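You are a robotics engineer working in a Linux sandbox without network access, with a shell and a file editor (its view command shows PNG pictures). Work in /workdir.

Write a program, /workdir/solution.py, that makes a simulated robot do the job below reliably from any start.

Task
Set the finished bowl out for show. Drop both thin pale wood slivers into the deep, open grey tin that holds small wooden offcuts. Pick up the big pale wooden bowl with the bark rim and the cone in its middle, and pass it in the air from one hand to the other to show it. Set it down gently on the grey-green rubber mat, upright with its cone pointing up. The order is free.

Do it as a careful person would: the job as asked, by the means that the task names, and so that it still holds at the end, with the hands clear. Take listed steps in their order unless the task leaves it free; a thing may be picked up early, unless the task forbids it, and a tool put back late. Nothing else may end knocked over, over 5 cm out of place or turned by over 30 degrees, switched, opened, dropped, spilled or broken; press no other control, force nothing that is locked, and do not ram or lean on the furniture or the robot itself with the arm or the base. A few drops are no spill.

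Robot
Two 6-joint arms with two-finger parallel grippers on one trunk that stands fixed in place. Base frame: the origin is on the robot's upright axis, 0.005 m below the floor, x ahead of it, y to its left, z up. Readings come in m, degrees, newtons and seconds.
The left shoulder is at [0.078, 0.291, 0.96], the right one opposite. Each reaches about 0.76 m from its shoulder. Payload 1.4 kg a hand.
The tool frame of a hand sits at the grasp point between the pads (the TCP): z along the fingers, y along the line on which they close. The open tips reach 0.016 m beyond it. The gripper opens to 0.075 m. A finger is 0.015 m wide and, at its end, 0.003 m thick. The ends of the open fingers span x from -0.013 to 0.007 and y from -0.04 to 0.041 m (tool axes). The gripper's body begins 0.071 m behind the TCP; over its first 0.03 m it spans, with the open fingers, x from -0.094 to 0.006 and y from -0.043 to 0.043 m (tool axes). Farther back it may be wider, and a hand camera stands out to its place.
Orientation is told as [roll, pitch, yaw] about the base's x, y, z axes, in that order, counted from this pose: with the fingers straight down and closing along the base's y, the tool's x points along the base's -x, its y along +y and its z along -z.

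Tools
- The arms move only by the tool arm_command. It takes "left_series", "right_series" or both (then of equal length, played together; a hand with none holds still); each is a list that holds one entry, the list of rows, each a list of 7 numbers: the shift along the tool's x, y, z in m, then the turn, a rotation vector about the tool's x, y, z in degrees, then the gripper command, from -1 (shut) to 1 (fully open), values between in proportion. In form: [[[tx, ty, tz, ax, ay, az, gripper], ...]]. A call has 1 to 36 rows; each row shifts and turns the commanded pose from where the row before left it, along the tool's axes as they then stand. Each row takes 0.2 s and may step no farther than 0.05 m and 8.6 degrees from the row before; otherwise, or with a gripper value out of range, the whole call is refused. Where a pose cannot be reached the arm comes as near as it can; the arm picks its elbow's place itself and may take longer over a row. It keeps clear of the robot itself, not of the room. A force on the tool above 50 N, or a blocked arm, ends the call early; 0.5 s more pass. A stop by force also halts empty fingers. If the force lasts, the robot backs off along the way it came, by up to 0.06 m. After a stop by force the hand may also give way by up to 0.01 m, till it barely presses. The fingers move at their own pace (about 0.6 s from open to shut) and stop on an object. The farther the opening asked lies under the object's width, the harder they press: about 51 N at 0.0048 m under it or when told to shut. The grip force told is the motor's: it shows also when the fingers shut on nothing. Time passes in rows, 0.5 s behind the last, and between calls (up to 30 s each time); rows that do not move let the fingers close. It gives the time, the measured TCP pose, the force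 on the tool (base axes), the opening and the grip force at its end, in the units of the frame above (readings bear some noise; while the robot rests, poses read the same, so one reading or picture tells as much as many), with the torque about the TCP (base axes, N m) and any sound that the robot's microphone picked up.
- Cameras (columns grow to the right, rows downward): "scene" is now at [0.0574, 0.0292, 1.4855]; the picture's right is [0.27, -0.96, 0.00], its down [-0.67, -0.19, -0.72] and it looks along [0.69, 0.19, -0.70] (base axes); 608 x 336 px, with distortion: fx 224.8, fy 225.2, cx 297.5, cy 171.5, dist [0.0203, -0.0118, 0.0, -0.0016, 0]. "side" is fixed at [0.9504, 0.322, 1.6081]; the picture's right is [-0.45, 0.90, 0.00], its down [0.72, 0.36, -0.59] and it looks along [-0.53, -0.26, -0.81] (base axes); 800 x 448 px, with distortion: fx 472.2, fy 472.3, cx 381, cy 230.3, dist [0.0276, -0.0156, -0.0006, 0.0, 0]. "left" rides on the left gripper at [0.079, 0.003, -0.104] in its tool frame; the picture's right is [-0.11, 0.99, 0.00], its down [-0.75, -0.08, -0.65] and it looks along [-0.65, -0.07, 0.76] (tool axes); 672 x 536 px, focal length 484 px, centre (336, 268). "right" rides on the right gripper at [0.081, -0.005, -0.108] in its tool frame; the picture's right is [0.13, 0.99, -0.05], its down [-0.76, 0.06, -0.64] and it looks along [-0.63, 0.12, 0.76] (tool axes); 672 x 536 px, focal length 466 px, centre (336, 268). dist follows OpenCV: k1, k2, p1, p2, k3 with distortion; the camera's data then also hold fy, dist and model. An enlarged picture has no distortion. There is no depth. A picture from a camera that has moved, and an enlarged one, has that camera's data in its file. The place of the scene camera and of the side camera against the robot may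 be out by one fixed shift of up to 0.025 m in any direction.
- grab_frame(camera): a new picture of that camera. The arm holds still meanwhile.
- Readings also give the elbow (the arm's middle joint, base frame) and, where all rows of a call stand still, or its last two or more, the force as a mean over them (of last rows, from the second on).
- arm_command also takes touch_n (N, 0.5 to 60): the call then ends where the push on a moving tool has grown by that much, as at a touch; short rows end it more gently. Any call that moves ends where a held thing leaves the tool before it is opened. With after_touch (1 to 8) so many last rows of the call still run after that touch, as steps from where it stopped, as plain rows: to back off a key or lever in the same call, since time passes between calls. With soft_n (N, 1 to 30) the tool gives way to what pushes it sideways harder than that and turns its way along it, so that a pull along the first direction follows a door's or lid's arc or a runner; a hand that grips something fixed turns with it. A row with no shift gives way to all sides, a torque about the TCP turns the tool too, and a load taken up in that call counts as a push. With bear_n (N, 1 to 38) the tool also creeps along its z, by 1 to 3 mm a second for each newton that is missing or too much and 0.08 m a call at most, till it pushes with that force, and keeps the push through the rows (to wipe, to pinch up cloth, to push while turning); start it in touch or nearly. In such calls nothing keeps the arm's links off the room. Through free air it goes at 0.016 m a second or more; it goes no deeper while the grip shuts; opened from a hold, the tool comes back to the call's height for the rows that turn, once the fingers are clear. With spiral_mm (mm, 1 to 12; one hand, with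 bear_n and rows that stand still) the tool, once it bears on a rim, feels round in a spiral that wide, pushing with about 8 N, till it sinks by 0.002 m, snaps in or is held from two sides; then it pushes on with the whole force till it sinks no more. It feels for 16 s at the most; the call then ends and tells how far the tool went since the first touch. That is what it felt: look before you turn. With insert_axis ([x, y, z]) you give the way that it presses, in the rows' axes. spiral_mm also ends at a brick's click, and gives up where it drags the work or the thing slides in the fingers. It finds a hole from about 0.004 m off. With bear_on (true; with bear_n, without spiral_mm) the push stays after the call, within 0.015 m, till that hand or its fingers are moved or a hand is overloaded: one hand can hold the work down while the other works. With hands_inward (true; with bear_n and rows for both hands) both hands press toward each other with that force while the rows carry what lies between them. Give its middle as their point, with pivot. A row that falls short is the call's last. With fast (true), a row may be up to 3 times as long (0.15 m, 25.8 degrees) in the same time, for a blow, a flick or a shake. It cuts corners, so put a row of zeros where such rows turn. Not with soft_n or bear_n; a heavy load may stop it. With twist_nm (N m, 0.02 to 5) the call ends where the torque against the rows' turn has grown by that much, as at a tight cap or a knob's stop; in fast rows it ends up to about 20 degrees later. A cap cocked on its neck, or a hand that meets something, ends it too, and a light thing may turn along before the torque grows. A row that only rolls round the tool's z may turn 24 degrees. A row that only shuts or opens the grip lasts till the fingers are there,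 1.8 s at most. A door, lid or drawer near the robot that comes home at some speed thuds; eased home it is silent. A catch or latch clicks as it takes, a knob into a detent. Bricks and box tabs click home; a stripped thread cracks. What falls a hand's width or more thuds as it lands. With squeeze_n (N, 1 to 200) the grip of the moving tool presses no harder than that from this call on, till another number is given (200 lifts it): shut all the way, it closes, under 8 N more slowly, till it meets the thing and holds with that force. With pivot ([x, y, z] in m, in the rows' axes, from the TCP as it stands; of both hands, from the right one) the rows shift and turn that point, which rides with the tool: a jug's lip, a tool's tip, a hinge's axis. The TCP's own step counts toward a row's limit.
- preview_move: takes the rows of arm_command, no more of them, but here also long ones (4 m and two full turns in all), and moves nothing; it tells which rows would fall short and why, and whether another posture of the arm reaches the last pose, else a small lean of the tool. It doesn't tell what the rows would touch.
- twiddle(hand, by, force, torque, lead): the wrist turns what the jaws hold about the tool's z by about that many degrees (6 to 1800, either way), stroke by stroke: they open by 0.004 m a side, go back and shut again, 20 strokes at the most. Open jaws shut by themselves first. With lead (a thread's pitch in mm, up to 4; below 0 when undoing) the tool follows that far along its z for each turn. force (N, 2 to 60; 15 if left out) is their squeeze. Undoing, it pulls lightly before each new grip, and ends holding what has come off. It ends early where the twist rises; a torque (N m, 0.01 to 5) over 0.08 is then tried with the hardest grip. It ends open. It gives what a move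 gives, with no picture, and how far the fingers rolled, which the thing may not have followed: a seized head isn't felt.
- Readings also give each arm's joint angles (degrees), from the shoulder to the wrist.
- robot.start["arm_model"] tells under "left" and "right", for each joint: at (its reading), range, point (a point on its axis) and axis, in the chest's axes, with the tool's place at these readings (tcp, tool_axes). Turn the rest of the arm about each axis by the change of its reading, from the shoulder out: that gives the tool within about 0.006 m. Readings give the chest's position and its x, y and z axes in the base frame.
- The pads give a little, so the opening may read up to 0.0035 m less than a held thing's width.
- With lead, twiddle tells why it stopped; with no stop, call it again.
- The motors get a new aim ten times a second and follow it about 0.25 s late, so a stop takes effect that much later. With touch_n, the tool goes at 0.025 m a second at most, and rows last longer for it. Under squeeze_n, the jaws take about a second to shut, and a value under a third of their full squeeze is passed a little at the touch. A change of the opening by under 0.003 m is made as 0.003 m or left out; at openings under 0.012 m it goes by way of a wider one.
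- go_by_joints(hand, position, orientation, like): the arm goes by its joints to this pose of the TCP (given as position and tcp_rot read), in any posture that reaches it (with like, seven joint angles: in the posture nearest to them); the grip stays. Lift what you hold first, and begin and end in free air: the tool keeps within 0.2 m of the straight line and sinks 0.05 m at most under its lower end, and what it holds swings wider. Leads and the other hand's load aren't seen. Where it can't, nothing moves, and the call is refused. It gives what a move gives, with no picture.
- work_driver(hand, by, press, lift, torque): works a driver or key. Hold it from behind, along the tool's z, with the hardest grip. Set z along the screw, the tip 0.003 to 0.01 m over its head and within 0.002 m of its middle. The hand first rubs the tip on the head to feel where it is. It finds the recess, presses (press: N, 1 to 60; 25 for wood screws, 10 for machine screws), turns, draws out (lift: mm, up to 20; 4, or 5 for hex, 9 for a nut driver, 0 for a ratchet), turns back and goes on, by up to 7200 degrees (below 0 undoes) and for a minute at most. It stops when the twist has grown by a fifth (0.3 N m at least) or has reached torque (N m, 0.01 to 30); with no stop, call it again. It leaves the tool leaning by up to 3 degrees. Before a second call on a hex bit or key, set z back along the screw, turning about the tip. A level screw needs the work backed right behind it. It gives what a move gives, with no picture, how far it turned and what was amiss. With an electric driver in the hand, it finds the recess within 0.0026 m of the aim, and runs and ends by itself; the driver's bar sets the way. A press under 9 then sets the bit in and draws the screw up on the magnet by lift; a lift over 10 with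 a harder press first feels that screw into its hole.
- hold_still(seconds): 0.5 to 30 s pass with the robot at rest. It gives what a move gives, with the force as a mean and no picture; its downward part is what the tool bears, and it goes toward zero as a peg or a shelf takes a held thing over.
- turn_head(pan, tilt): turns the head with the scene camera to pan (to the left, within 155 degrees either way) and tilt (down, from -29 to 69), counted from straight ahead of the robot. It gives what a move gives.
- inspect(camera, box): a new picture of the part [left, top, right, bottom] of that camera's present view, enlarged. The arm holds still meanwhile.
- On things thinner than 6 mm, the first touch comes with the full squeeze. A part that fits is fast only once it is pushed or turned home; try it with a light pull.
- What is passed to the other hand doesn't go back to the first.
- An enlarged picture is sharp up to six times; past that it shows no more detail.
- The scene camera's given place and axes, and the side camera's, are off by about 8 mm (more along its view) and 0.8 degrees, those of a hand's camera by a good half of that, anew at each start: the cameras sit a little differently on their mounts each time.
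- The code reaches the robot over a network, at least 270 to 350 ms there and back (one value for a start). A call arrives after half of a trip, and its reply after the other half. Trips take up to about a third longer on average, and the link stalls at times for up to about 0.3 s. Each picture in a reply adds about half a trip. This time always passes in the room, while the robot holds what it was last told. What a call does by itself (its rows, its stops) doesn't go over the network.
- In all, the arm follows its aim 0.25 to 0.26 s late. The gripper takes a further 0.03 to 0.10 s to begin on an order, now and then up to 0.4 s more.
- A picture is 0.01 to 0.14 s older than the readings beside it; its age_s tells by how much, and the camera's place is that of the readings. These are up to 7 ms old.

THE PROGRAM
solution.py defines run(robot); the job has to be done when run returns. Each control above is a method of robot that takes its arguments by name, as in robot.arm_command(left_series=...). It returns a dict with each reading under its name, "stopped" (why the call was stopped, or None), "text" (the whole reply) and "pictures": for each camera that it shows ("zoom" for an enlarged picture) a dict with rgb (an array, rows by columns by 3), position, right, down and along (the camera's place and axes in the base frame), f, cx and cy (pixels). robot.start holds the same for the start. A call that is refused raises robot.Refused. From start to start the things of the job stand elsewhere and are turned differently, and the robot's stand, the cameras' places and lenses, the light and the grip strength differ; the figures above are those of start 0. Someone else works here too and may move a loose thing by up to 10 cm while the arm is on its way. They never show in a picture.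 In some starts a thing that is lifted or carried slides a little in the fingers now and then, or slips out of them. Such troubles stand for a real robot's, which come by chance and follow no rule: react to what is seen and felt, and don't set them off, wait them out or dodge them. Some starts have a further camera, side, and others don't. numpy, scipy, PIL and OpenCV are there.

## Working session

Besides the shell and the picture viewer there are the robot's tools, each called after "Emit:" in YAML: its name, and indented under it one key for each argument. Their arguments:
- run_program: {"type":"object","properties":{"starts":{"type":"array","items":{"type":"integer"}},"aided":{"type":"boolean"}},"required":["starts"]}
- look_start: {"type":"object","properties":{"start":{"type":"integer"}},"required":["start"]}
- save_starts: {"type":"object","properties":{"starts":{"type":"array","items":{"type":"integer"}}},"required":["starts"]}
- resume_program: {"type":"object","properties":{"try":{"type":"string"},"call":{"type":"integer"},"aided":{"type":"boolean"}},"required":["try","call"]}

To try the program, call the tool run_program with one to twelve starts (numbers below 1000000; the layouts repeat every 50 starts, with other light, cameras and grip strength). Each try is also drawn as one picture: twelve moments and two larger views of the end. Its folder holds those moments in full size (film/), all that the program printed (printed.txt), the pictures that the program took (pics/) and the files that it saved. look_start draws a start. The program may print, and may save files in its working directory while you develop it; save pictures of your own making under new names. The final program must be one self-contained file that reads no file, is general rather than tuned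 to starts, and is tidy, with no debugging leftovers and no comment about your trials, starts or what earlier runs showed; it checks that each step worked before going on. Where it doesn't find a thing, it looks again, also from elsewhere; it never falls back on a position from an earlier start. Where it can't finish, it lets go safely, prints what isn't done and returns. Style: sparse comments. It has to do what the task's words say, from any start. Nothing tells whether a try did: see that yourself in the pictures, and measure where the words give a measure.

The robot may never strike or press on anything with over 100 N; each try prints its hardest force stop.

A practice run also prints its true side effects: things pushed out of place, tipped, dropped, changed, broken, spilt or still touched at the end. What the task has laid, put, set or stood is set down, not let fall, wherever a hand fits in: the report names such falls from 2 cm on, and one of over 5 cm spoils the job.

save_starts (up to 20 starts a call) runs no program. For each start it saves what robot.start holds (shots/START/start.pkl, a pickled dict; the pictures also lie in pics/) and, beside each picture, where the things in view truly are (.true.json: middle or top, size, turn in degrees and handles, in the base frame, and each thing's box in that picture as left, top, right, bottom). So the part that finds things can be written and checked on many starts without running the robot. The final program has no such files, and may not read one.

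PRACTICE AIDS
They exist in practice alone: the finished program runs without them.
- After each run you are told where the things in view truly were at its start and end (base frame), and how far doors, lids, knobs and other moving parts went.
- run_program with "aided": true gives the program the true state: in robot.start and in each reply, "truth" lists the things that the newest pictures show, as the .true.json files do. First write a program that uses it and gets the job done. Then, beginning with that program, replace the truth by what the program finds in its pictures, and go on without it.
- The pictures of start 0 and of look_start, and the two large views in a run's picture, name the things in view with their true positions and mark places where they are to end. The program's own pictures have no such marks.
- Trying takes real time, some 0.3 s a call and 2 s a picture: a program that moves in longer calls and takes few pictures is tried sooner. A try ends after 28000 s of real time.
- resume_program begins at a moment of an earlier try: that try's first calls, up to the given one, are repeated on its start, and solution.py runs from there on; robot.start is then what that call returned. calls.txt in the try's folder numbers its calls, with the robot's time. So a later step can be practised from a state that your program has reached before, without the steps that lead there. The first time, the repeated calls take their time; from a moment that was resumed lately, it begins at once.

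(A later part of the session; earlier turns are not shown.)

```bash
cd /workdir && sed -n 1160,1700p solution.py
```

```text
        middle, _, length = sliver
        from_mat = middle - self.bench.mat
        view = self.behind_things(self.body.look_from(hand))
        self.bench.fit_mat(view)
        middle = self.bench.mat + from_mat
        for seen, direction, extent in self.bench.spot_slivers(view, middle, 0.08, expected=True):
            hidden = max(length - extent, 0) / 2
            seen = seen + toward(direction) * np.clip((middle - seen) @ toward(direction), -hidden, hidden)
            if np.linalg.norm(seen - middle) < 0.02:
                return seen, direction, max(length, extent)
        if not trusted:
            raise Setback("the sliver no longer lies where it lay")
        return middle, *sliver[1:]


class Planner:
    """Chooses poses and ways by the arms' reach and by what stands around."""

    TOO_COSTLY = 40

    def __init__(self, bench, *clouds):
        self.bench = bench
        tin = bench.tin_points() if "tin" in bench.belief else -UP
        self.things = cKDTree(np.vstack([bench.clutter, tin, *clouds]))

    def gaps(self, centres, radii):
        """How far each of these balls keeps from the things, and from what is below."""
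        floor = np.maximum(self.bench.height, PLATE_TOP * (centres[:, 0] - radii < PLATE_FRONT))
        return self.things.query(centres, distance_upper_bound=0.12)[0] - radii, centres[:, 2] - radii - floor

    def cost(self, hand, pose, opening, held=None):
        q = hand.solve(pose)
        margin = hand.arm.margin(q)
        if margin < 0:
            return np.inf
        centres, radii = hand.balls(q, opening)
        things, floor = self.gaps(centres, radii)
        cost = (2 * shortfall(things[:4].min(), 0.015) + 8 * shortfall(things[4:].min(), 0.035)
                + 6 * shortfall(floor[4:].min(), 0.02))
        if held:
            margin = min(margin, hand.arm.margin(q - BOWL_WEIGHT * hand.arm.sag(q, held)))
            sight = unit(compose(pose, held)[0] + 0.1 * UP - self.bench.eye)
            cost += shortfall((np.linalg.norm(np.cross(centres - self.bench.eye, sight), axis=1) - radii).min(), 0.06)
        return cost + 4 * shortfall(margin, 10)

    def cheapest(self, options, rest):
        """The least total of an option's own cost and rest(option), with that option."""
        best = np.inf, None
        for own, option in sorted(options, key=first):
            if own >= min(best[0], self.TOO_COSTLY):
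                break
            best = min(best, (own + rest(option), option), key=first)
        return best if best[0] < self.TOO_COSTLY else (np.inf, None)

    def route(self, hand, goal, opening):
        """The shortest of several ways to these joint angles that keeps clear."""
        def gap(q):
            return np.min(self.gaps(*hand.balls(q, opening)))

        def detours(q):
            p, R = hand.pose(q)
            inward = unit((hand.arm.foot - p) * FLAT)
            moved = [hand.solve((p + up * UP + back * inward, R))
                     for up, back in ((0.05, 0), (0.12, 0.03), (0.2, 0.08), (0.03, 0.1))]
            inside = [np.clip(angles, hand.arm.low + 2, hand.arm.high - 2) for angles in moved]
            return [q, *inside, tucked(q[0])]

        def crowding(way):
            return 20 * min(shortfall(min(map(gap, subdivide([hand.aim, *way], 4))), wanted), 1.5)
        wanted = np.clip(0.8 * min(gap(hand.aim), gap(goal)), 0.015, 0.04)
        ways = [[leaving, coming, goal] for leaving in detours(hand.aim) for coming in detours(goal)]
        lengths = [np.linalg.norm(np.diff([hand.aim, *way], axis=0), axis=1).sum() / 500 for way in ways]
        return self.cheapest(zip(lengths, ways), crowding)[1]

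    def reach_down(self, hand, point, rise, opening, options):
        return self.cheapest(options, lambda angles: sum(
            self.cost(hand, tips_at(point + up * UP, leaning(*angles)), opening) for up in (0, rise)) / 2)

    def pinch(self, hand, sliver):
        """Cost and yaw, lean and tilt of the best pinch across the sliver; none if it lies against the tin."""
        middle, direction, _ = sliver
        if np.linalg.norm((middle - self.bench.tin) * FLAT) < self.bench.belief["tin"][2] + NARROW_OPENING / 2:
            return np.inf, None
        options = [((twist / 20) ** 2 + ((lean - 20) / 25) ** 2 + (tilt / 6) ** 2, (yaw + twist, lean, tilt))
                   for yaw in (direction, direction + 180) for twist in range(-50, 51, 10)
                   for lean in range(-10, 61, 5) for tilt in range(-12, 13, 6)]
        return self.reach_down(hand, middle - 0.01 * UP, 0.05, PINCH_OPENING, options)

    def release(self, hand, yaw, lean):
        """Cost and yaw, lean and tilt of the best way to hold a sliver, pinched like this, into the tin."""
        away = heading(self.bench.tin - hand.arm.foot)
        options = [((wrap(away + turn - yaw) / 120) ** 2 + (turn / 60) ** 2 + ((new - lean) / 25) ** 2,
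                    (away + turn, new, 0)) for turn in range(-75, 76, 15) for new in range(0, 71, 5)]
        return self.reach_down(hand, self.bench.tin - 0.015 * UP, 0.06, NARROW_OPENING, options)

    def room(self, pose):
        """The cost of the bowl's nearness to other things and to the bench's edge."""
        gap = self.things.query(self.bench.bowl_points(pose), distance_upper_bound=0.1)[0].min()
        return 8 * shortfall(gap, 0.025) + sum(not self.bench.on_top(pose[0], far) for far in (0.06, 0.08, 0.1)) ** 2

    def hold(self, hand, pose, grip):
        """The cost of holding the bowl like this, and of coming to it or leaving it."""
        tool = compose(pose, grip)
        if unit((tool[0] - hand.arm.foot) * FLAT) @ tool[1][:, 2] < -0.05:
            return np.inf
        return (self.cost(hand, tool, RIM_OPENING, inverse(grip))
                + self.cost(hand, backed_off(tool, STAND_OFF), RIM_OPENING))

    def stands(self):
        """Poses of the bowl on the mat, with their costs."""
        offsets = [0 * UP] + [far * toward(angle) for far in (0.018, 0.036) for angle in range(0, 360, 60)]
        poses = [(self.bench.mat + offset, rotation(UP * yaw)) for offset in offsets for yaw in range(0, 360, 15)]
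        return [((np.linalg.norm(pose[0] - self.bench.mat) / 0.018) ** 2 + self.room(pose), pose) for pose in poses]

    def stand(self, hand, grip, stands, yaw=None):
        """Cost and pose of the best way to set the bowl down from this grip, turning it little from yaw."""
        if yaw is not None:
            stands = [(cost + (wrap(heading(pose[1][:, 0]) - yaw) / 100) ** 2, pose) for cost, pose in stands]
        return self.cheapest(stands, lambda pose: self.hold(hand, pose, grip))

    def final_grips(self, hand):
        """Grips with the cost of setting the bowl down from them."""
        stands = self.stands()
        return [(drawback + self.stand(hand, grip, stands)[0], grip) for grip, drawback in self.bench.rim_grips()]

    def grip(self, hand, pose, grips, beside=None):
        """Cost and choice of the best of these grips, away from the other hand's grip."""
        if beside:
            grips = [(cost + 60 * shortfall(abs(wrap(heading(grip[0]) - heading(beside[0]))), 110), grip)
                     for cost, grip in grips]
        return self.cheapest(grips, lambda grip: self.hold(hand, pose, grip))

    def aside(self, hand, point):
        """Cost and choice of a grip, and of a place for the bowl that leaves this point free."""
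        p, R = self.bench.bowl
        picks = [(drawback + self.hold(hand, (p, R), grip), grip) for grip, drawback in self.bench.rim_grips()]
        options = []
        for far, angle in itertools.product((0.06, 0.1, 0.14), range(0, 360, 30)):
            pose = p + far * toward(angle), R
            own = (self.room(pose) + 100 * shortfall(np.linalg.norm(pose[0] - point), 0.25)
                   + 50 * max(pose[0][0] - p[0], 0))
            options += [(own + cost + far, (grip, pose)) for cost, grip in picks]
        return self.cheapest(options, lambda option: self.hold(hand, option[1], option[0]))

    def righting(self, hand):
        """Cost and choice of a grip, on the raised side if it can be, to roll the lying bowl onto its foot."""
        lying, upright = self.bench.bowl, self.bench.below(self.bench.bowl)
        grips = [(drawback + self.hold(hand, upright, grip) + 10 * (1 - lying[1][2] @ unit(grip[0])), grip)
                 for grip, drawback in self.bench.rim_grips()]
        return self.grip(hand, lying, grips)

    def handover(self, giver, taker, final_grips):
        """Cost and choice of the first hand's grip and of the pose in which it offers the bowl."""
        start, mat = self.bench.bowl, self.bench.mat
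        picks = [(drawback + self.hold(giver, start, grip), grip) for grip, drawback in self.bench.rim_grips()]
        options = []
        for share, nearer, turn in itertools.product((0, 0.25, 0.5, 0.75), (-0.04, 0, 0.04, 0.08), range(-90, 91, 15)):
            place = mat + share * (start[0] - mat) + [-nearer, 0, SHOW_HEIGHT]
            pose = place, rotation(UP * (heading(start[1][:, 0]) + turn))
            own = self.room(pose) + (turn / 90) ** 2 + (nearer / 0.1) ** 2 + (share - 0.4) ** 2
            options += [(own + cost, (grip, pose)) for cost, grip in picks]

        def rest(option):
            cost = self.hold(giver, option[1], option[0])
            return cost if cost > self.TOO_COSTLY else cost + self.grip(taker, option[1], final_grips, option[0])[0]
        return self.cheapest(options, rest)


class Job:
    """The steps of the job, each checked and started over if it fails."""

    def __init__(self, robot):
        self.belief = Belief()
        self.body, self.bench = Body(robot, self.belief), Bench(self.belief)
        self.scout = Scout(self.body, self.bench)
        self.hands, self.move = self.body.hands, self.body.move
        self.binned, self.lying = 0, []
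        self.pinched, self.over_tin = None, False
        self.receiver, self.standing = None, False

    def planner(self, hand):
        """A planner to which the bowl and the other arm are in the way too."""
        clouds = [other.surface().reshape(-1, 3) for other in self.hands if other is not hand]
        if "bowl" in self.belief:
            clouds.append(self.bench.bowl_points(self.bench.bowl))
        return Planner(self.bench, *clouds)

    def straight(self, hand, pose, speed=0.06, **leg):
        self.move(Leg(hand, hand.line(pose), **leg), speed=speed)

    def travel(self, hand, pose, opening, speed=0.2):
        goal = np.clip(hand.solve(pose), hand.arm.low + 1, hand.arm.high - 1)
        if hand.parked:
            self.move(Leg(hand, [tucked(goal[0])], opening=opening))
        self.move(Leg(hand, self.planner(hand).route(hand, goal, opening), opening=opening), speed=speed)

    def park(self, hand):
        self.move(Leg(hand, [*self.planner(hand).route(hand, tucked(hand.aim[0]), hand.opening), PARKED]))

    def withdraw(self, hand):
        self.move(Leg(hand, hand.as_far_as(backed_off(hand.pose(hand.aim), STAND_OFF))), speed=0.06)
        self.park(hand)

    def clear_view(self):
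        """Raise both hands, the last bit from the shoulder if they are far out, and draw them aside."""
        legs = []
        for hand in self.hands:
            path = [hand.aim, *hand.as_far_as(shifted(hand.pose(), UP * max(CLEAR_HEIGHT - hand.pose()[0][2], 0)))]
            while hand.pose(path[-1])[0][2] < CLEAR_HEIGHT - 0.01 and path[-1][1] > PARKED[1]:
                path.append(path[-1] + [0, -2, 0, 2, 0, 0])
            legs.append(Leg(hand, [*path, tucked(hand.aim[0] / 2), PARKED]))
        self.move(*legs)

    def look_from_hands(self, point):
        """Pictures of this place from both hands, held high and near the body."""
        legs = []
        for hand in self.hands:
            way = point - hand.arm.foot
            yaw = np.clip(heading(way), -50, 50)
            lean = np.degrees(np.arctan2(np.hypot(way[0], way[1]) - 0.17, 0.14 - way[2])) - 32
            q = hand.arm.joints(hand.arm.foot + 0.26 * toward(yaw) + 0.08 * UP, leaning(yaw, max(lean, 15)))
            legs.append(Leg(hand, [tucked(q[0]), q], opening=WIDEST))
        self.move(*legs, rest=2)
        views = [self.scout.behind_things(self.body.look_from(hand)) for hand in self.hands]
        self.move(*[Leg(hand, [tucked(hand.aim[0]), PARKED]) for hand in self.hands])
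        return views

    def take_bearings(self):
        """Find the mat, and the height of the bench from how the hands see it."""
        self.clear_view()
        for aside in (0.0, 0.08, -0.08):
            if self.scout.find_mat():
                views = self.look_from_hands(self.bench.mat + [0, aside, 0])
                unfitted = [view for view in views if not self.bench.fit_mat(view)]
                if len(unfitted) == 1:
                    self.bench.fit_mat(unfitted[0])
                if len(unfitted) < 2:
                    return
        raise Setback("the mat was not found")

    def find_slivers(self):
        found = self.scout.slivers(2 - self.binned)
        if self.binned >= 2:
            return [sliver for sliver in found if self.bench.on_mat(sliver[0])]
        for point in (self.bench.mat, self.bench.tin):
            if not found:
                for view in self.look_from_hands(point):
                    self.bench.fit_mat(view)
                    found = found or self.bench.spot_slivers(view, point, 0.22)
        # One that was lost right over the tin, and shows nowhere else, has fallen in.
        self.binned += self.over_tin and self.binned + len(found) < 2
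        self.over_tin = False
        return found

    def plan_pinch(self, sliver):
        """Cost, hand and angles of the best way to take this sliver to the tin."""
        plans = [(np.inf, None, None)]
        for hand in self.hands:
            planner = self.planner(hand)
            cost, angles = planner.pinch(hand, sliver)
            if angles:
                plans.append((cost + planner.release(hand, *angles[:2])[0], hand, angles))
        return min(plans, key=first)

    def pick_sliver(self, hand, sliver, axes, trusted):
        self.travel(hand, backed_off(tips_at(sliver[0] + 0.04 * UP, axes), 0.05), PINCH_OPENING)
        for height, opening in ((0.03, PINCH_OPENING), (0.006, NARROW_OPENING)):
            sliver = self.scout.follow_sliver(hand, sliver, trusted)
            self.straight(hand, tips_at(sliver[0] + height * UP, axes), opening=opening)
            self.body.settle(hand, max(height / 4, 0.0025))
        middle = self.scout.follow_sliver(hand, sliver, trusted=True)[0]
        self.belief.loosen("mat", [0.005, 0.005, 0, 2, 0, 0])
        for depth in (0.012, 0.018, 0.024):
            self.straight(hand, tips_at(middle - depth * UP, axes), speed=0.025)
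            if hand.pose()[0][2] - hand.pose(hand.aim)[0][2] > 0.006:
                break
        self.pinched, hand.held = tips_at(middle, axes), None
        # Shut softly first, as a tapered sliver darts out from between fast fingers.
        for squeeze, rest in ((6, 3), (28, 0)):
            self.move(Leg(hand, [hand.aim], opening=0), seconds=0, rest=rest, squeeze_n=squeeze)
        if hand.holding:
            self.straight(hand, shifted(self.pinched, 0.05 * UP))
        if not hand.holding:
            self.move(Leg(hand, opening=NARROW_OPENING))
            raise Setback("the fingers did not get the sliver")

    def reach_into_tin(self, hand, axes):
        """Lower the fingertips into the tin, unless it no longer stands below them."""
        for depth, within in ((-0.35, 0.004), (0.3, 0.008)):
            if not hand.holding:
                raise Setback("the sliver was lost on the way")
            self.over_tin = self.bench.fit_tin(self.body.look_from(hand)) > 0
            if not self.over_tin:
                return False
            self.straight(hand, tips_at(self.bench.tin - depth * self.belief["tin"][3] * UP, axes))
            self.body.settle(hand, within)
        return True

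    def bin_sliver(self, hand, yaw, lean):
        for _ in range(3):
            angles = self.planner(hand).release(hand, yaw, lean)[1]
            if not angles:
                break
            axes = leaning(*angles)
            self.travel(hand, tips_at(self.bench.tin + 0.045 * UP, axes), 0, speed=0.12)
            if self.reach_into_tin(hand, axes):
                self.move(Leg(hand, opening=NARROW_OPENING), seconds=0, rest=3)
                self.binned, self.over_tin = self.binned + 1, False
                self.straight(hand, tips_at(self.bench.tin + 0.045 * UP, axes))
                return
            self.park(hand)
            self.scout.survey()
        raise Setback("the tin was not reached")

    def clear_slivers(self):
        self.scout.pan = 0
        tried, uncovered = [], False
        for _ in range(10):
            tin, bowl = self.scout.survey()
            if not tin:
                raise Setback("the tin was not found")
            self.lying = self.find_slivers()
            plans = [(*self.plan_pinch(sliver), sliver) for sliver in self.lying[:max(2 - self.binned, 1)]]
            cost, hand, angles, sliver = min(plans, key=first, default=(np.inf, None, None, None))
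            if not sliver and (self.binned >= 2 or not bowl):
                return
            place = sliver[0] if sliver else (self.bench.mat + self.bench.bowl[0]) / 2
            covered = bowl and np.linalg.norm(place - self.bench.bowl[0]) < self.bench.radii.max() + 0.06
            try:
                if covered and cost > 6 and not uncovered:
                    uncovered = True
                    self.uncover(place)
                elif cost < (9 if covered else 20):
                    trusted = any(np.linalg.norm(place - earlier) < 0.008 for earlier in tried)
                    tried.append(place)
                    self.pick_sliver(hand, sliver, leaning(*angles), trusted)
                    self.bin_sliver(hand, *angles[:2])
                    self.park(hand)
                else:
                    return
            except Setback as setback:
                self.recover(setback)

    def bowl_hands(self):
        """The hand that picks the bowl up, and the one that sets it on the mat."""
        return self.hands if self.bench.bowl[0][1] > self.bench.mat[1] - 0.15 else self.hands[::-1]

    def uncover(self, point):
        """Stand the bowl a little way off from this place."""
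        hand = self.receiver or self.bowl_hands()[0]
        plan = Planner(self.bench).aside(hand, point)[1]
        if plan:
            self.pick_bowl(hand, plan[0])
            self.carry(hand, shifted(plan[1], CARRY_HEIGHT * UP))
            self.set_down(hand, plan[1])
            self.withdraw(hand)

    def grip_bowl(self, hand, grip, holder=None):
        """Close on the rim of the bowl, which stands or is in the holder's hand."""
        planner, ready = self.planner(hand), backed_off(compose(self.bench.bowl, grip), STAND_OFF)
        outlooks = [((0.08 - up) * 50, shifted(ready, up * UP)) for up in (0, 0.02, 0.04, 0.06, 0.08)]
        outlook = planner.cheapest(outlooks, lambda pose: planner.cost(hand, pose, RIM_OPENING))[1]
        self.standing = False
        self.travel(hand, outlook or ready, RIM_OPENING)
        for distance in (STAND_OFF, 0):
            if holder:
                self.scout.follow_bowl(holder)
            elif self.scout.bowl_in_place() is False:
                raise Setback("the bowl no longer stands where it stood")
            self.bench.fit_bowl(self.body.look_from(hand))
            self.straight(hand, backed_off(compose(self.bench.bowl, grip), distance))
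            self.body.settle(hand, 0.003)
        hand.held = compose(inverse(hand.pose()), self.bench.bowl)
        self.move(Leg(hand, opening=0), seconds=0.8, rest=3, squeeze_n=200)
        if not hand.holding:
            raise Setback("the fingers did not get the rim")
        hand.held = compose(inverse(hand.pose()), self.bench.bowl)

    def carry(self, hand, pose, speed=0.09, **leg):
        self.move(Leg(hand, hand.line(pose, hand.held), **leg), speed=speed, seconds=1.0, rest=2)
        self.scout.follow_bowl(hand)

    def pick_bowl(self, hand, grip):
        self.grip_bowl(hand, grip)
        lifted = shifted(self.bench.below(self.bench.bowl), CARRY_HEIGHT * UP)
        self.carry(hand, lifted, speed=0.02, weight=BOWL_WEIGHT)
        self.carry(hand, lifted, weight=np.clip(hand.borne(), 2, 12))
        if self.bench.bowl[0][2] < self.bench.mat[2] + 0.01:
            raise Setback("the bowl did not come up")

    def release_bowl(self, hand):
        """Let go slowly, once the other hand has taken the weight if it holds the bowl too."""
        for other in self.hands:
            if other is not hand and other.holding:
                self.move(Leg(hand, weight=0), Leg(other, weight=hand.weight + other.weight), seconds=1.6)
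        self.move(Leg(hand, opening=RIM_OPENING), seconds=1.6, rest=2)

    def set_down(self, hand, pose, looking=True):
        near = shifted(pose, 0.012 * UP)
        if looking:
            self.carry(hand, near, speed=0.03)
        else:
            self.move(Leg(hand, hand.line(near, hand.held)), speed=0.02)
        self.move(Leg(hand, hand.line(pose, hand.held), weight=0), seconds=3.5)
        self.bench.expect_bowl(pose, 0.005, 1)
        self.release_bowl(hand)

    def right_bowl(self):
        for hand in [self.receiver] if self.receiver else self.bowl_hands():
            grip = Planner(self.bench).righting(hand)[1]
            if grip:
                self.grip_bowl(hand, grip)
                self.set_down(hand, self.bench.below(self.bench.bowl), looking=False)
                self.withdraw(hand)
                return
        raise Setback("the lying bowl cannot be reached")

    def pass_bowl(self):
        planner, (giver, taker) = Planner(self.bench), self.bowl_hands()
        final_grips = planner.final_grips(taker)
        plan = planner.handover(giver, taker, final_grips)[1]
        if not plan:
            raise Setback("the bowl cannot be reached")
        self.pick_bowl(giver, plan[0])
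        self.carry(giver, plan[1])
        if span(self.bench.bowl, plan[1]) > 0.012:
            self.carry(giver, plan[1])
        grip = planner.grip(taker, self.bench.bowl, final_grips, inverse(giver.held))[1]
        if not grip:
            raise Setback("the second hand cannot reach the bowl")
        self.grip_bowl(taker, grip, giver)
        self.release_bowl(giver)
        if taker.holding:
            self.receiver = taker
        self.withdraw(giver)
        self.scout.follow_bowl(taker)

    def retake_bowl(self):
        planner = Planner(self.bench)
        grip = planner.grip(self.receiver, self.bench.bowl, planner.final_grips(self.receiver))[1]
        if not grip:
            raise Setback("the bowl cannot be reached")
        self.pick_bowl(self.receiver, grip)

    def stand_bowl(self, hand):
        planner = Planner(self.bench)
        self.scout.mat_moved()
        for _ in range(3):
            pose = planner.stand(hand, inverse(hand.held), planner.stands(), heading(self.bench.bowl[1][:, 0]))[1]
            if not pose:
                raise Setback("the mat cannot be reached")
            self.carry(hand, shifted(pose, CARRY_HEIGHT * UP))
            if not self.scout.mat_moved():
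                break
        self.set_down(hand, pose)
        self.standing = True
        self.withdraw(hand)

    def show_bowl(self):
        if "bowl" in self.belief:
            self.scout.face(self.bench.mat + self.bench.bowl[0])
        for tries_left in range(6, -1, -1):
            if not self.scout.survey()[1]:
                raise Setback("the bowl was not found")
            p, R = self.bench.bowl
            tilt = np.degrees(np.arccos(min(R[2, 2], 1)))
            self.standing = self.standing and np.linalg.norm(p - self.bench.mat) < 0.05 and tilt < 4
            if self.standing or not tries_left:
                return
            try:
                if tilt > 12:
                    self.right_bowl()
                    continue
                if self.receiver:
                    self.retake_bowl()
                else:
                    self.pass_bowl()
                self.stand_bowl(self.receiver)
            except Setback as setback:
                self.recover(setback)

    def let_go(self, hand):
        """Put down what the hand holds, and draw it back."""
        if hand.holding and not hand.held:
            self.travel(hand, shifted(self.pinched, 0.05 * UP), 0)
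            self.straight(hand, self.pinched)
            self.move(Leg(hand, opening=NARROW_OPENING))
        elif hand.holding and hand.weight and not all(other.holding for other in self.hands):
            self.set_down(hand, self.bench.below(compose(hand.pose(), hand.held)), looking=False)
        elif hand.holding:
            self.release_bowl(hand)
        elif hand.held and hand.opening == 0:
            self.bench.expect_bowl(compose(hand.pose(), hand.held), 0.02, 10)
            self.body.resume(hand)
            hand.held = None
        if not hand.parked:
            self.withdraw(hand)

    def recover(self, setback):
        print(f"Setback: {setback}.")
        for hand in sorted(self.hands, key=lambda hand: (hand.holding, hand.weight)) * 3:
            try:
                self.let_go(hand)
            except Setback as further:
                print(f"Setback: {further}.")

    def attempt(self, step):
        for _ in range(2):
            try:
                step()
                return True
            except Setback as setback:
                self.recover(setback)
        return False

    def not_done(self):
        checks = [(self.lying, "a sliver still lies outside the tin"),
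                  (not self.lying and self.binned < 2, f"only {self.binned} of the two slivers were seen into the tin"),
                  (not self.receiver, "the bowl was not passed to the other hand"),
                  (not self.standing, "the bowl was not set down on the mat")]
        return [text for failed, text in checks if failed]


def run(robot):
    job = Job(robot)
    if job.attempt(job.take_bearings):
        for step in (job.clear_slivers, job.show_bowl) * 2:
            if job.not_done():
                job.attempt(step)
    print(f"Not done: {'; '.join(job.not_done())}." if job.not_done() else "Done.")
```

Emit:
run_program:
  starts: [86,87,88,89,117,103,111,124]

```text
start 86: the program ran to its end; ended at 259 s after 137 calls; force stops 0; side effects: none; picture: runs/026_start86/film.png
truly, at the start (base frame, m): wood sliver middle [0.469, 0.121, 0.86], turned -2.0 degrees; scrap tin middle [0.532, -0.223, 0.884], turned 171.0 degrees; wood sliver middle [0.463, 0.024, 0.86], turned -2.0 degrees; volcano bowl middle [0.537, 0.545, 0.918], turned -80.0 degrees; rubber mat top [0.498, 0.076, 0.858], turned -4.0 degrees; parted off stub middle [0.54, -0.244, 0.87], turned 171.0 degrees; parted off stub middle [0.545, -0.205, 0.871], turned 171.0 degrees; oil bottle middle [0.524, -0.441, 0.937], turned 122.0 degrees; lid middle [0.524, -0.441, 1.016], turned 122.0 degrees; rubber mat middle [0.498, 0.076, 0.856], turned -2.0 degrees; top drawer middle [0.603, 0.481, 0.713], slid to 0.0 (shut 0.0, open 0.388); felt wax applicator middle [0.726, -0.351, 0.876], turned -48.0 degrees; mount board show card middle [0.697, -0.469, 0.854], turned -91.0 degrees; oil applicator middle [0.757, -0.259, 0.876], turned -19.0 degrees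; green dye bottle middle [0.74, 0.127, 0.904], turned 108.0 degrees; lid middle [0.74, 0.127, 0.952], turned 108.0 degrees
truly, at the end (base frame, m): wood sliver middle [0.536, -0.229, 0.871], turned 20.0 degrees; scrap tin middle [0.532, -0.223, 0.884], turned 171.0 degrees; wood sliver middle [0.545, -0.23, 0.862], turned -1.0 degrees; volcano bowl middle [0.509, 0.073, 0.924], turned -109.0 degrees; rubber mat top [0.499, 0.076, 0.858], turned -4.0 degrees; lid middle [0.524, -0.441, 1.016], turned 122.0 degrees; oil bottle middle [0.524, -0.441, 0.937], turned 122.0 degrees
truly, parts that move: top drawer slides from 0 (shut) to 388 (open) mm: 0 at the start, 0 to 0 on the way, 0 at the end; bench cupboard door turns from 0 (shut) to 100 (open) degrees: 0 at the start, 0 to 0 on the way, 0 at the end; second drawer slides from 0 (shut) to 388 (open) mm: 0 at the start, 0 to 0 on the way, 0 at the end
Done.

start 87: the program ran to its end; ended at 288 s after 168 calls; force stops 0; side effects: none; picture: runs/026_start87/film.png
truly, at the start (base frame, m): wood sliver middle [0.461, -0.094, 0.844], turned 8.0 degrees; scrap tin middle [0.607, -0.343, 0.868], turned 75.0 degrees; wood sliver middle [0.471, -0.188, 0.844], turned 8.0 degrees; volcano bowl middle [0.558, 0.16, 0.9], turned -1.0 degrees; rubber mat top [0.496, -0.133, 0.842], turned 6.0 degrees; oil bottle middle [0.501, -0.44, 0.912], turned 114.0 degrees; parted off stub middle [0.585, -0.349, 0.854], turned 75.0 degrees; lid middle [0.501, -0.44, 0.983], turned 114.0 degrees; penetrating oil can middle [0.486, 0.392, 0.921], turned 64.0 degrees; rubber mat middle [0.496, -0.133, 0.839], turned 8.0 degrees; lid middle [0.486, 0.392, 0.996], turned 64.0 degrees; parted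 off stub middle [0.623, -0.359, 0.856], turned 75.0 degrees; felt wax applicator middle [0.705, -0.243, 0.856], turned -17.0 degrees; top drawer middle [0.537, 0.495, 0.701], slid to 0.0 (shut 0.0, open 0.376); oil applicator middle [0.713, -0.132, 0.856], turned 20.0 degrees; mount board show card middle [0.748, -0.407, 0.837], turned -86.0 degrees
truly, at the end (base frame, m): wood sliver middle [0.614, -0.334, 0.843], turned -14.0 degrees; scrap tin middle [0.607, -0.343, 0.868], turned 75.0 degrees; wood sliver middle [0.616, -0.342, 0.846], turned -8.0 degrees; volcano bowl middle [0.496, -0.139, 0.905], turned -77.0 degrees; rubber mat top [0.497, -0.133, 0.842], turned 6.0 degrees; lid middle [0.486, 0.392, 0.996], turned 64.0 degrees; lid middle [0.501, -0.44, 0.983], turned 114.0 degrees; penetrating oil can middle [0.486, 0.392, 0.921], turned 64.0 degrees; oil bottle middle [0.501, -0.44, 0.912], turned 114.0 degrees
truly, parts that move: top drawer slides from 0 (shut) to 376 (open) mm: 0 at the start, 0 to 0 on the way, 0 at the end; bench cupboard door turns from 0 (shut) to 100 (open) degrees: 0 at the start, 0 to 0 on the way, 0 at the end
Setback: the sliver no longer lies where it lay.
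Done.

start 88: the program ran to its end; ended at 253 s after 134 calls; force stops 0; side effects: none; picture: runs/026_start88/film.png
truly, at the start (base frame, m): wood sliver middle [0.44, -0.059, 0.861], turned -2.0 degrees; scrap tin middle [0.56, -0.29, 0.883], turned -121.0 degrees; wood sliver middle [0.433, -0.154, 0.861], turned -2.0 degrees; volcano bowl middle [0.47, 0.204, 0.918], turned -85.0 degrees; rubber mat top [0.468, -0.104, 0.859], turned -4.0 degrees; parted off stub middle [0.548, -0.309, 0.869], turned -121.0 degrees; parted off stub middle [0.549, -0.271, 0.873], turned -121.0 degrees; parted off stub middle [0.581, -0.291, 0.87], turned -121.0 degrees; rubber mat middle [0.468, -0.104, 0.856], turned -2.0 degrees; lid middle [0.545, 0.498, 1.016], turned -55.0 degrees; penetrating oil can middle [0.545, 0.498, 0.94], turned -55.0 degrees; oil applicator middle [0.725, -0.322, 0.873], turned 65.0 degrees; felt wax applicator middle [0.704, -0.447, 0.873], turned -59.0 degrees; mount board show card middle [0.681, -0.56, 0.854], turned -90.0 degrees; bench cupboard door middle [0.358, -0.231, 0.474], turned to 0.0 degrees (shut 0.0, open 100.0); wax lid middle [0.823, -0.362, 0.885], turned -40.0 degrees
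truly, at the end (base frame, m): wood sliver middle [0.548, -0.291, 0.875], turned 5.0 degrees; scrap tin middle [0.56, -0.29, 0.883], turned -121.0 degrees; wood sliver middle [0.538, -0.292, 0.862], turned -175.0 degrees; volcano bowl middle [0.468, -0.106, 0.923], turned -144.0 degrees; rubber mat top [0.469, -0.102, 0.859], turned -4.0 degrees; lid middle [0.545, 0.498, 1.016], turned -55.0 degrees; penetrating oil can middle [0.545, 0.498, 0.94], turned -55.0 degrees
truly, parts that move: bench cupboard door turns from 0 (shut) to 100 (open) degrees: 0 at the start, 0 to 0 on the way, 0 at the end; top drawer slides from 0 (shut) to 380 (open) mm: 0 at the start, 0 to 0 on the way, 0 at the end; second drawer slides from 0 (shut) to 380 (open) mm: 0 at the start, 0 to 0 on the way, 0 at the end
Done.

start 89: the program ran to its end; ended at 285 s after 153 calls; force stops 0; side effects: none; picture: runs/026_start89/film.png
truly, at the start (base frame, m): wood sliver middle [0.436, 0.035, 0.842], turned -8.0 degrees; scrap tin middle [0.356, -0.257, 0.866], turned 12.0 degrees; wood sliver middle [0.419, -0.059, 0.842], turned -8.0 degrees; volcano bowl middle [0.468, 0.311, 0.899], turned 82.0 degrees; rubber mat top [0.46, -0.012, 0.84], turned -10.0 degrees; parted off stub middle [0.378, -0.252, 0.85], turned 12.0 degrees; oil bottle middle [0.5, -0.438, 0.908], turned 97.0 degrees; parted off stub middle [0.349, -0.279, 0.855], turned 12.0 degrees; felt wax applicator middle [0.599, -0.43, 0.855], turned -56.0 degrees; parted off stub middle [0.341, -0.24, 0.852], turned 12.0 degrees; oil applicator middle [0.669, -0.28, 0.855], turned 60.0 degrees; mount board show card middle [0.639, -0.544, 0.836], turned -93.0 degrees; rubber mat middle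 [0.46, -0.012, 0.838], turned -8.0 degrees; wax lid middle [0.814, -0.361, 0.868], turned 7.0 degrees; wax tin middle [0.814, -0.361, 0.85], turned 7.0 degrees; rubber stamp middle [0.756, -0.532, 0.876], turned -95.0 degrees
truly, at the end (base frame, m): wood sliver middle [0.348, -0.254, 0.844], turned 51.0 degrees; scrap tin middle [0.356, -0.257, 0.866], turned 12.0 degrees; wood sliver middle [0.36, -0.245, 0.841], turned 99.0 degrees; volcano bowl middle [0.457, -0.011, 0.904], turned -8.0 degrees; rubber mat top [0.46, -0.012, 0.84], turned -10.0 degrees; parted off stub middle [0.35, -0.279, 0.855], turned 13.0 degrees; lid middle [0.5, -0.438, 0.977], turned 97.0 degrees; parted off stub middle [0.34, -0.239, 0.852], turned 12.0 degrees; oil bottle middle [0.5, -0.438, 0.908], turned 97.0 degrees; parted off stub middle [0.378, -0.252, 0.85], turned 12.0 degrees; lid middle [0.564, 0.569, 0.936], turned 128.0 degrees
truly, parts that move: top drawer slides from 0 (shut) to 380 (open) mm: 0 at the start, 0 to 0 on the way, 0 at the end; bench cupboard door turns from 0 (shut) to 100 (open) degrees: 0 at the start, 0 to 0 on the way, 0 at the end; second drawer slides from 0 (shut) to 380 (open) mm: 0 at the start, 0 to 0 on the way, 0 at the end
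Setback: the sliver no longer lies where it lay.
Done.

start 117: the program ran to its end; ended at 307 s after 167 calls; force stops 0; side effects: none; picture: runs/026_start117/film.png
truly, at the start (base frame, m): wood sliver middle [0.449, 0.122, 0.742], turned 1.0 degrees; scrap tin middle [0.564, -0.111, 0.762], turned -109.0 degrees; wood sliver middle [0.447, 0.04, 0.742], turned 1.0 degrees; volcano bowl middle [0.44, 0.415, 0.792], turned 96.0 degrees; rubber mat top [0.476, 0.085, 0.741], turned -1.0 degrees; rubber mat middle [0.476, 0.085, 0.738], turned 1.0 degrees; parted off stub middle [0.551, -0.097, 0.752], turned -109.0 degrees; parted off stub middle [0.558, -0.129, 0.75], turned -109.0 degrees; parted off stub middle [0.583, -0.107, 0.752], turned -109.0 degrees; lid middle [0.563, -0.289, 0.868], turned -72.0 degrees; penetrating oil can middle [0.563, -0.289, 0.806], turned -72.0 degrees
truly, at the end (base frame, m): wood sliver middle [0.554, -0.112, 0.745], turned 35.0 degrees; scrap tin middle [0.564, -0.111, 0.762], turned -109.0 degrees; wood sliver middle [0.557, -0.113, 0.741], turned 33.0 degrees; volcano bowl middle [0.468, 0.086, 0.797], turned 22.0 degrees; rubber mat top [0.476, 0.087, 0.741], turned -1.0 degrees
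truly, parts that move: bench cupboard door turns from 0 (shut) to 100 (open) degrees: 0 at the start, 0 to 0 on the way, 0 at the end; top drawer slides from 0 (shut) to 332 (open) mm: 0 at the start, 0 to 0 on the way, 0 at the end; second drawer slides from 0 (shut) to 332 (open) mm: 0 at the start, 0 to 0 on the way, 0 at the end
Setback: the sliver no longer lies where it lay.
Setback: the sliver no longer lies where it lay.
Done.

start 103: the program ran to its end; ended at 248 s after 136 calls; force stops 0; side effects: none; picture: runs/026_start103/film.png
truly, at the start (base frame, m): wood sliver middle [0.443, 0.113, 0.829], turned 4.0 degrees; scrap tin middle [0.432, -0.194, 0.851], turned 151.0 degrees; wood sliver middle [0.447, 0.02, 0.829], turned 4.0 degrees; volcano bowl middle [0.452, 0.356, 0.884], turned 8.0 degrees; rubber mat top [0.476, 0.073, 0.827], turned 2.0 degrees; parted off stub middle [0.433, -0.216, 0.839], turned 151.0 degrees; parted off stub middle [0.413, -0.184, 0.837], turned 151.0 degrees; parted off stub middle [0.45, -0.183, 0.841], turned 151.0 degrees; glue bottle middle [0.615, -0.238, 0.919], turned 43.0 degrees; felt wax applicator middle [0.668, -0.325, 0.843], turned 43.0 degrees
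truly, at the end (base frame, m): wood sliver middle [0.431, -0.201, 0.831], turned 10.0 degrees; scrap tin middle [0.432, -0.194, 0.851], turned 151.0 degrees; wood sliver middle [0.421, -0.196, 0.831], turned -162.0 degrees; volcano bowl middle [0.477, 0.069, 0.89], turned -37.0 degrees; rubber mat top [0.476, 0.073, 0.827], turned 2.0 degrees; parted off stub middle [0.433, -0.216, 0.839], turned 152.0 degrees
truly, parts that move: bench cupboard door turns from 0 (shut) to 100 (open) degrees: 0 at the start, 0 to 0 on the way, 0 at the end; top drawer slides from 0 (shut) to 372 (open) mm: 0 at the start, 0 to 0 on the way, 0 at the end; second drawer slides from 0 (shut) to 372 (open) mm: 0 at the start, 0 to 0 on the way, 0 at the end
Done.

start 111: the program ran to its end; ended at 266 s after 137 calls; force stops 0; side effects: none; picture: runs/026_start111/film.png
truly, at the start (base frame, m): wood sliver middle [0.439, -0.075, 0.866], turned 4.0 degrees; scrap tin middle [0.569, -0.343, 0.89], turned 123.0 degrees; wood sliver middle [0.443, -0.17, 0.866], turned 4.0 degrees; volcano bowl middle [0.477, 0.316, 0.923], turned 97.0 degrees; rubber mat top [0.472, -0.116, 0.864], turned 2.0 degrees; parted off stub middle [0.556, -0.323, 0.874], turned 123.0 degrees; parted off stub middle [0.558, -0.364, 0.877], turned 123.0 degrees; parted off stub middle [0.592, -0.341, 0.876], turned 123.0 degrees; rubber mat middle [0.472, -0.116, 0.861], turned 4.0 degrees; lid middle [0.44, 0.629, 0.96], turned 31.0 degrees; felt wax applicator middle [0.685, -0.234, 0.879], turned -29.0 degrees; green dye bottle middle [0.44, 0.629, 0.911], turned 31.0 degrees; mount board show card middle [0.721, -0.354, 0.859], turned -85.0 degrees; oil applicator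 middle [0.749, -0.096, 0.879], turned 63.0 degrees; top drawer middle [0.536, 0.565, 0.72], slid to 0.0 (shut 0.0, open 0.383)
truly, at the end (base frame, m): wood sliver middle [0.576, -0.353, 0.869], turned -24.0 degrees; scrap tin middle [0.569, -0.343, 0.89], turned 123.0 degrees; wood sliver middle [0.57, -0.336, 0.865], turned 38.0 degrees; volcano bowl middle [0.472, -0.116, 0.928], turned 7.0 degrees; rubber mat top [0.473, -0.115, 0.864], turned 2.0 degrees; lid middle [0.44, 0.629, 0.96], turned 31.0 degrees; green dye bottle middle [0.44, 0.629, 0.911], turned 31.0 degrees
truly, parts that move: top drawer slides from 0 (shut) to 383 (open) mm: 0 at the start, 0 to 0 on the way, 0 at the end; bench cupboard door turns from 0 (shut) to 100 (open) degrees: 0 at the start, 0 to 0 on the way, 0 at the end
Done.

start 124: the program ran to its end; ended at 246 s after 134 calls; force stops 0; side effects: none; picture: runs/026_start124/film.png
truly, at the start (base frame, m): wood sliver middle [0.495, 0.044, 0.772], turned -1.0 degrees; scrap tin middle [0.48, -0.235, 0.792], turned 146.0 degrees; wood sliver middle [0.49, -0.041, 0.772], turned -1.0 degrees; volcano bowl middle [0.509, 0.331, 0.823], turned -107.0 degrees; rubber mat top [0.521, 0.005, 0.77], turned -3.0 degrees; rubber mat middle [0.521, 0.005, 0.768], turned -1.0 degrees; parted off stub middle [0.497, -0.227, 0.782], turned 146.0 degrees; parted off stub middle [0.478, -0.255, 0.78], turned 146.0 degrees
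truly, at the end (base frame, m): wood sliver middle [0.485, -0.241, 0.777], turned -7.0 degrees; scrap tin middle [0.48, -0.235, 0.792], turned 146.0 degrees; wood sliver middle [0.473, -0.242, 0.773], turned 23.0 degrees; volcano bowl middle [0.521, 0.005, 0.827], turned 163.0 degrees; rubber mat top [0.522, 0.008, 0.77], turned -3.0 degrees
truly, parts that move: bench cupboard door turns from 0 (shut) to 100 (open) degrees: 0 at the start, 0 to 0 on the way, 0 at the end; top drawer slides from 0 (shut) to 340 (open) mm: 0 at the start, 0 to 0 on the way, 0 at the end; second drawer slides from 0 (shut) to 340 (open) mm: 0 at the start, 0 to 0 on the way, 0 at the end
Done.
```

View /workdir/runs/026_start117/film.png

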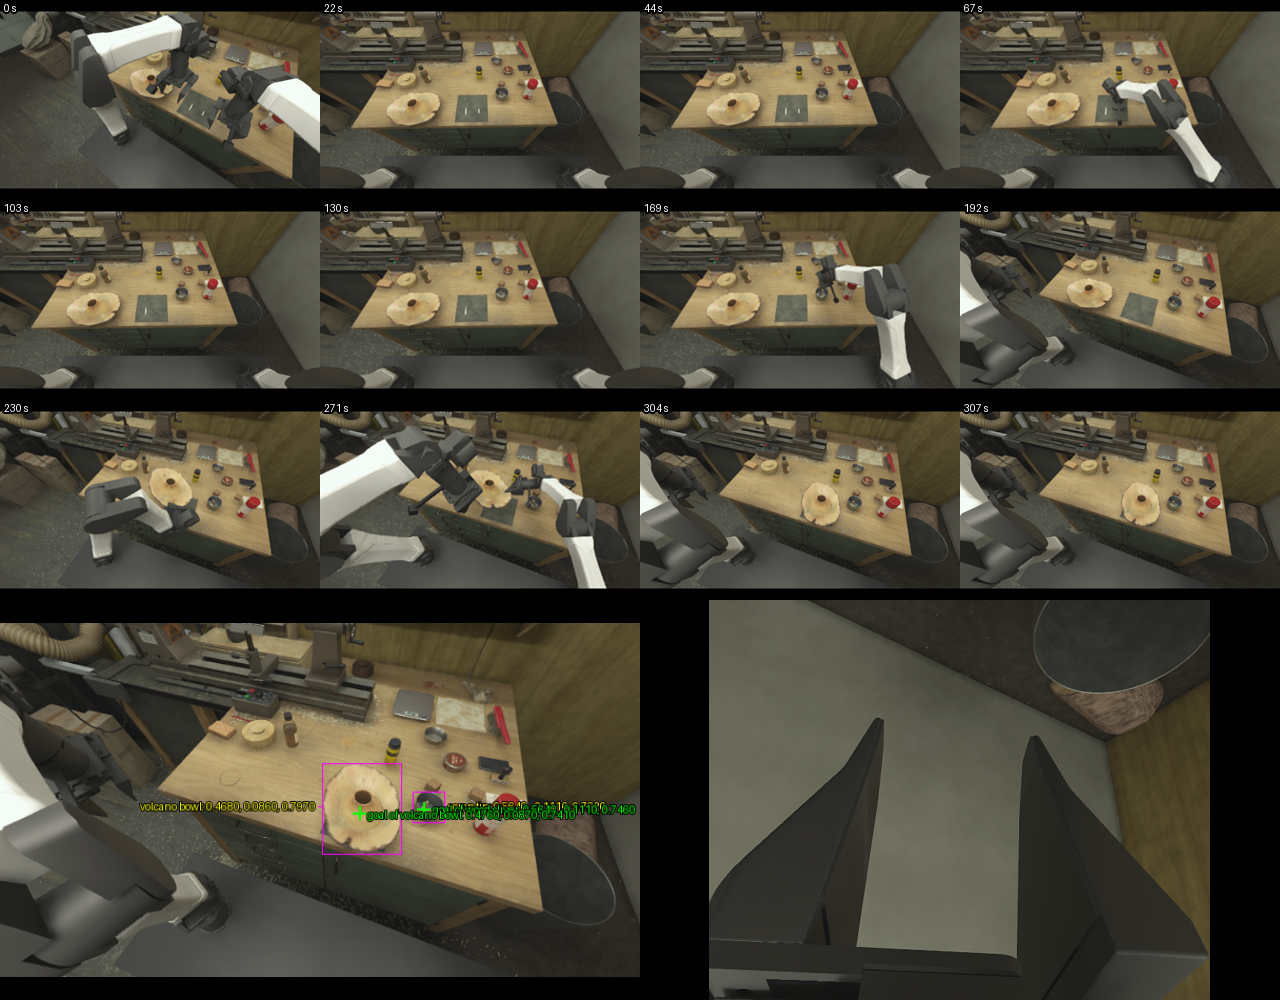

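```bash
cd /workdir/runs/026_start117 && ls; ls pics | grep png | tr '\n' ' '; head -80 calls.txt | cut -c1-150
```

```text
calls.txt
film
film.png
pics
printed.txt
solution.py
000_left.png 000_right.png 000_scene.png 000_side.png 004_scene.png 005_zoom.png 008_left.png 009_right.png 012_scene.png 013_zoom.png 014_zoom.png 015_scene.png 016_zoom.png 017_scene.png 018_zoom.png 019_scene.png 020_zoom.png 024_right.png 029_scene.png 030_zoom.png 031_zoom.png 032_scene.png 033_zoom.png 034_scene.png 035_zoom.png 036_scene.png 037_zoom.png 041_right.png 044_right.png 050_right.png 058_right.png 060_right.png 069_scene.png 070_zoom.png 071_zoom.png 072_scene.png 073_zoom.png 074_scene.png 075_zoom.png 076_scene.png 077_zoom.png 081_right.png 087_scene.png 088_zoom.png 089_zoom.png 090_scene.png 091_zoom.png 092_scene.png 093_zoom.png 094_scene.png 095_zoom.png 099_right.png 101_right.png 105_right.png 112_right.png 116_right.png 122_scene.png 123_zoom.png 124_zoom.png 125_scene.png 126_zoom.png 127_scene.png 128_zoom.png 129_scene.png 130_zoom.png 132_scene.png 133_zoom.png 134_zoom.png 135_scene.png 136_zoom.png 137_scene.png 138_zoom.png 142_zoom.png 143_left.png 145_zoom.png 146_left.png 151_zoom.png 153_zoom.png 156_zoom.png 158_zoom.png 161_zoom.png 163_right.png 166_zoom.png 167_right.png 178_zoom.png 179_zoom.png 181_zoom.png 182_zoom.png 184_zoom.png 191_scene.png 192_zoom.png 193_zoom.png 194_scene.png 195_zoom.png 196_scene.png 197_zoom.png 1 5.3 s arm_command
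2 7.0 s turn_head
3 7.3 s grab_frame
4 8.2 s inspect
5 13.8 s arm_command
6 14.2 s grab_frame
7 14.7 s grab_frame
8 20.1 s arm_command
9 20.8 s grab_frame
10 21.2 s inspect
11 21.8 s inspect
12 22.4 s grab_frame
13 22.9 s inspect
14 23.5 s grab_frame
15 24.1 s inspect
16 24.6 s grab_frame
17 25.1 s inspect
18 30.4 s arm_command
19 34.0 s arm_command
20 34.4 s grab_frame
21 37.5 s arm_command
22 44.1 s arm_command
23 44.4 s grab_frame
24 44.9 s inspect
25 45.4 s inspect
26 46.0 s grab_frame
27 46.6 s inspect
28 47.2 s grab_frame
29 47.7 s inspect
30 48.3 s grab_frame
31 48.8 s inspect
32 54.0 s arm_command
33 57.7 s arm_command
34 58.0 s grab_frame
35 60.9 s arm_command
36 61.2 s grab_frame
37 63.8 s arm_command
38 65.6 s arm_command
39 67.4 s arm_command
40 69.2 s arm_command
41 69.6 s grab_frame
42 72.3 s arm_command
43 75.7 s arm_command
44 77.3 s arm_command
45 80.2 s arm_command
46 83.6 s arm_command
47 83.9 s grab_frame
48 86.4 s arm_command
49 86.7 s grab_frame
50 89.1 s arm_command
51 91.0 s arm_command
52 93.4 s arm_command
53 96.2 s arm_command
54 102.7 s arm_command
55 103.0 s grab_frame
56 103.5 s inspect
57 104.0 s inspect
58 104.6 s grab_frame
59 105.1 s inspect
60 105.7 s grab_frame
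61 106.3 s inspect
62 106.8 s grab_frame
63 107.3 s inspect
64 113.0 s arm_command
65 116.8 s arm_command
66 117.1 s grab_frame
67 120.2 s arm_command
68 124.9 s arm_command
69 129.5 s arm_command
70 129.8 s grab_frame
71 130.3 s inspect
72 130.9 s inspect
73 131.4 s grab_frame
74 132.0 s inspect
75 132.6 s grab_frame
76 133.1 s inspect
77 133.7 s grab_frame
78 134.2 s inspect
79 139.8 s arm_command
80 143.7 s arm_command
```

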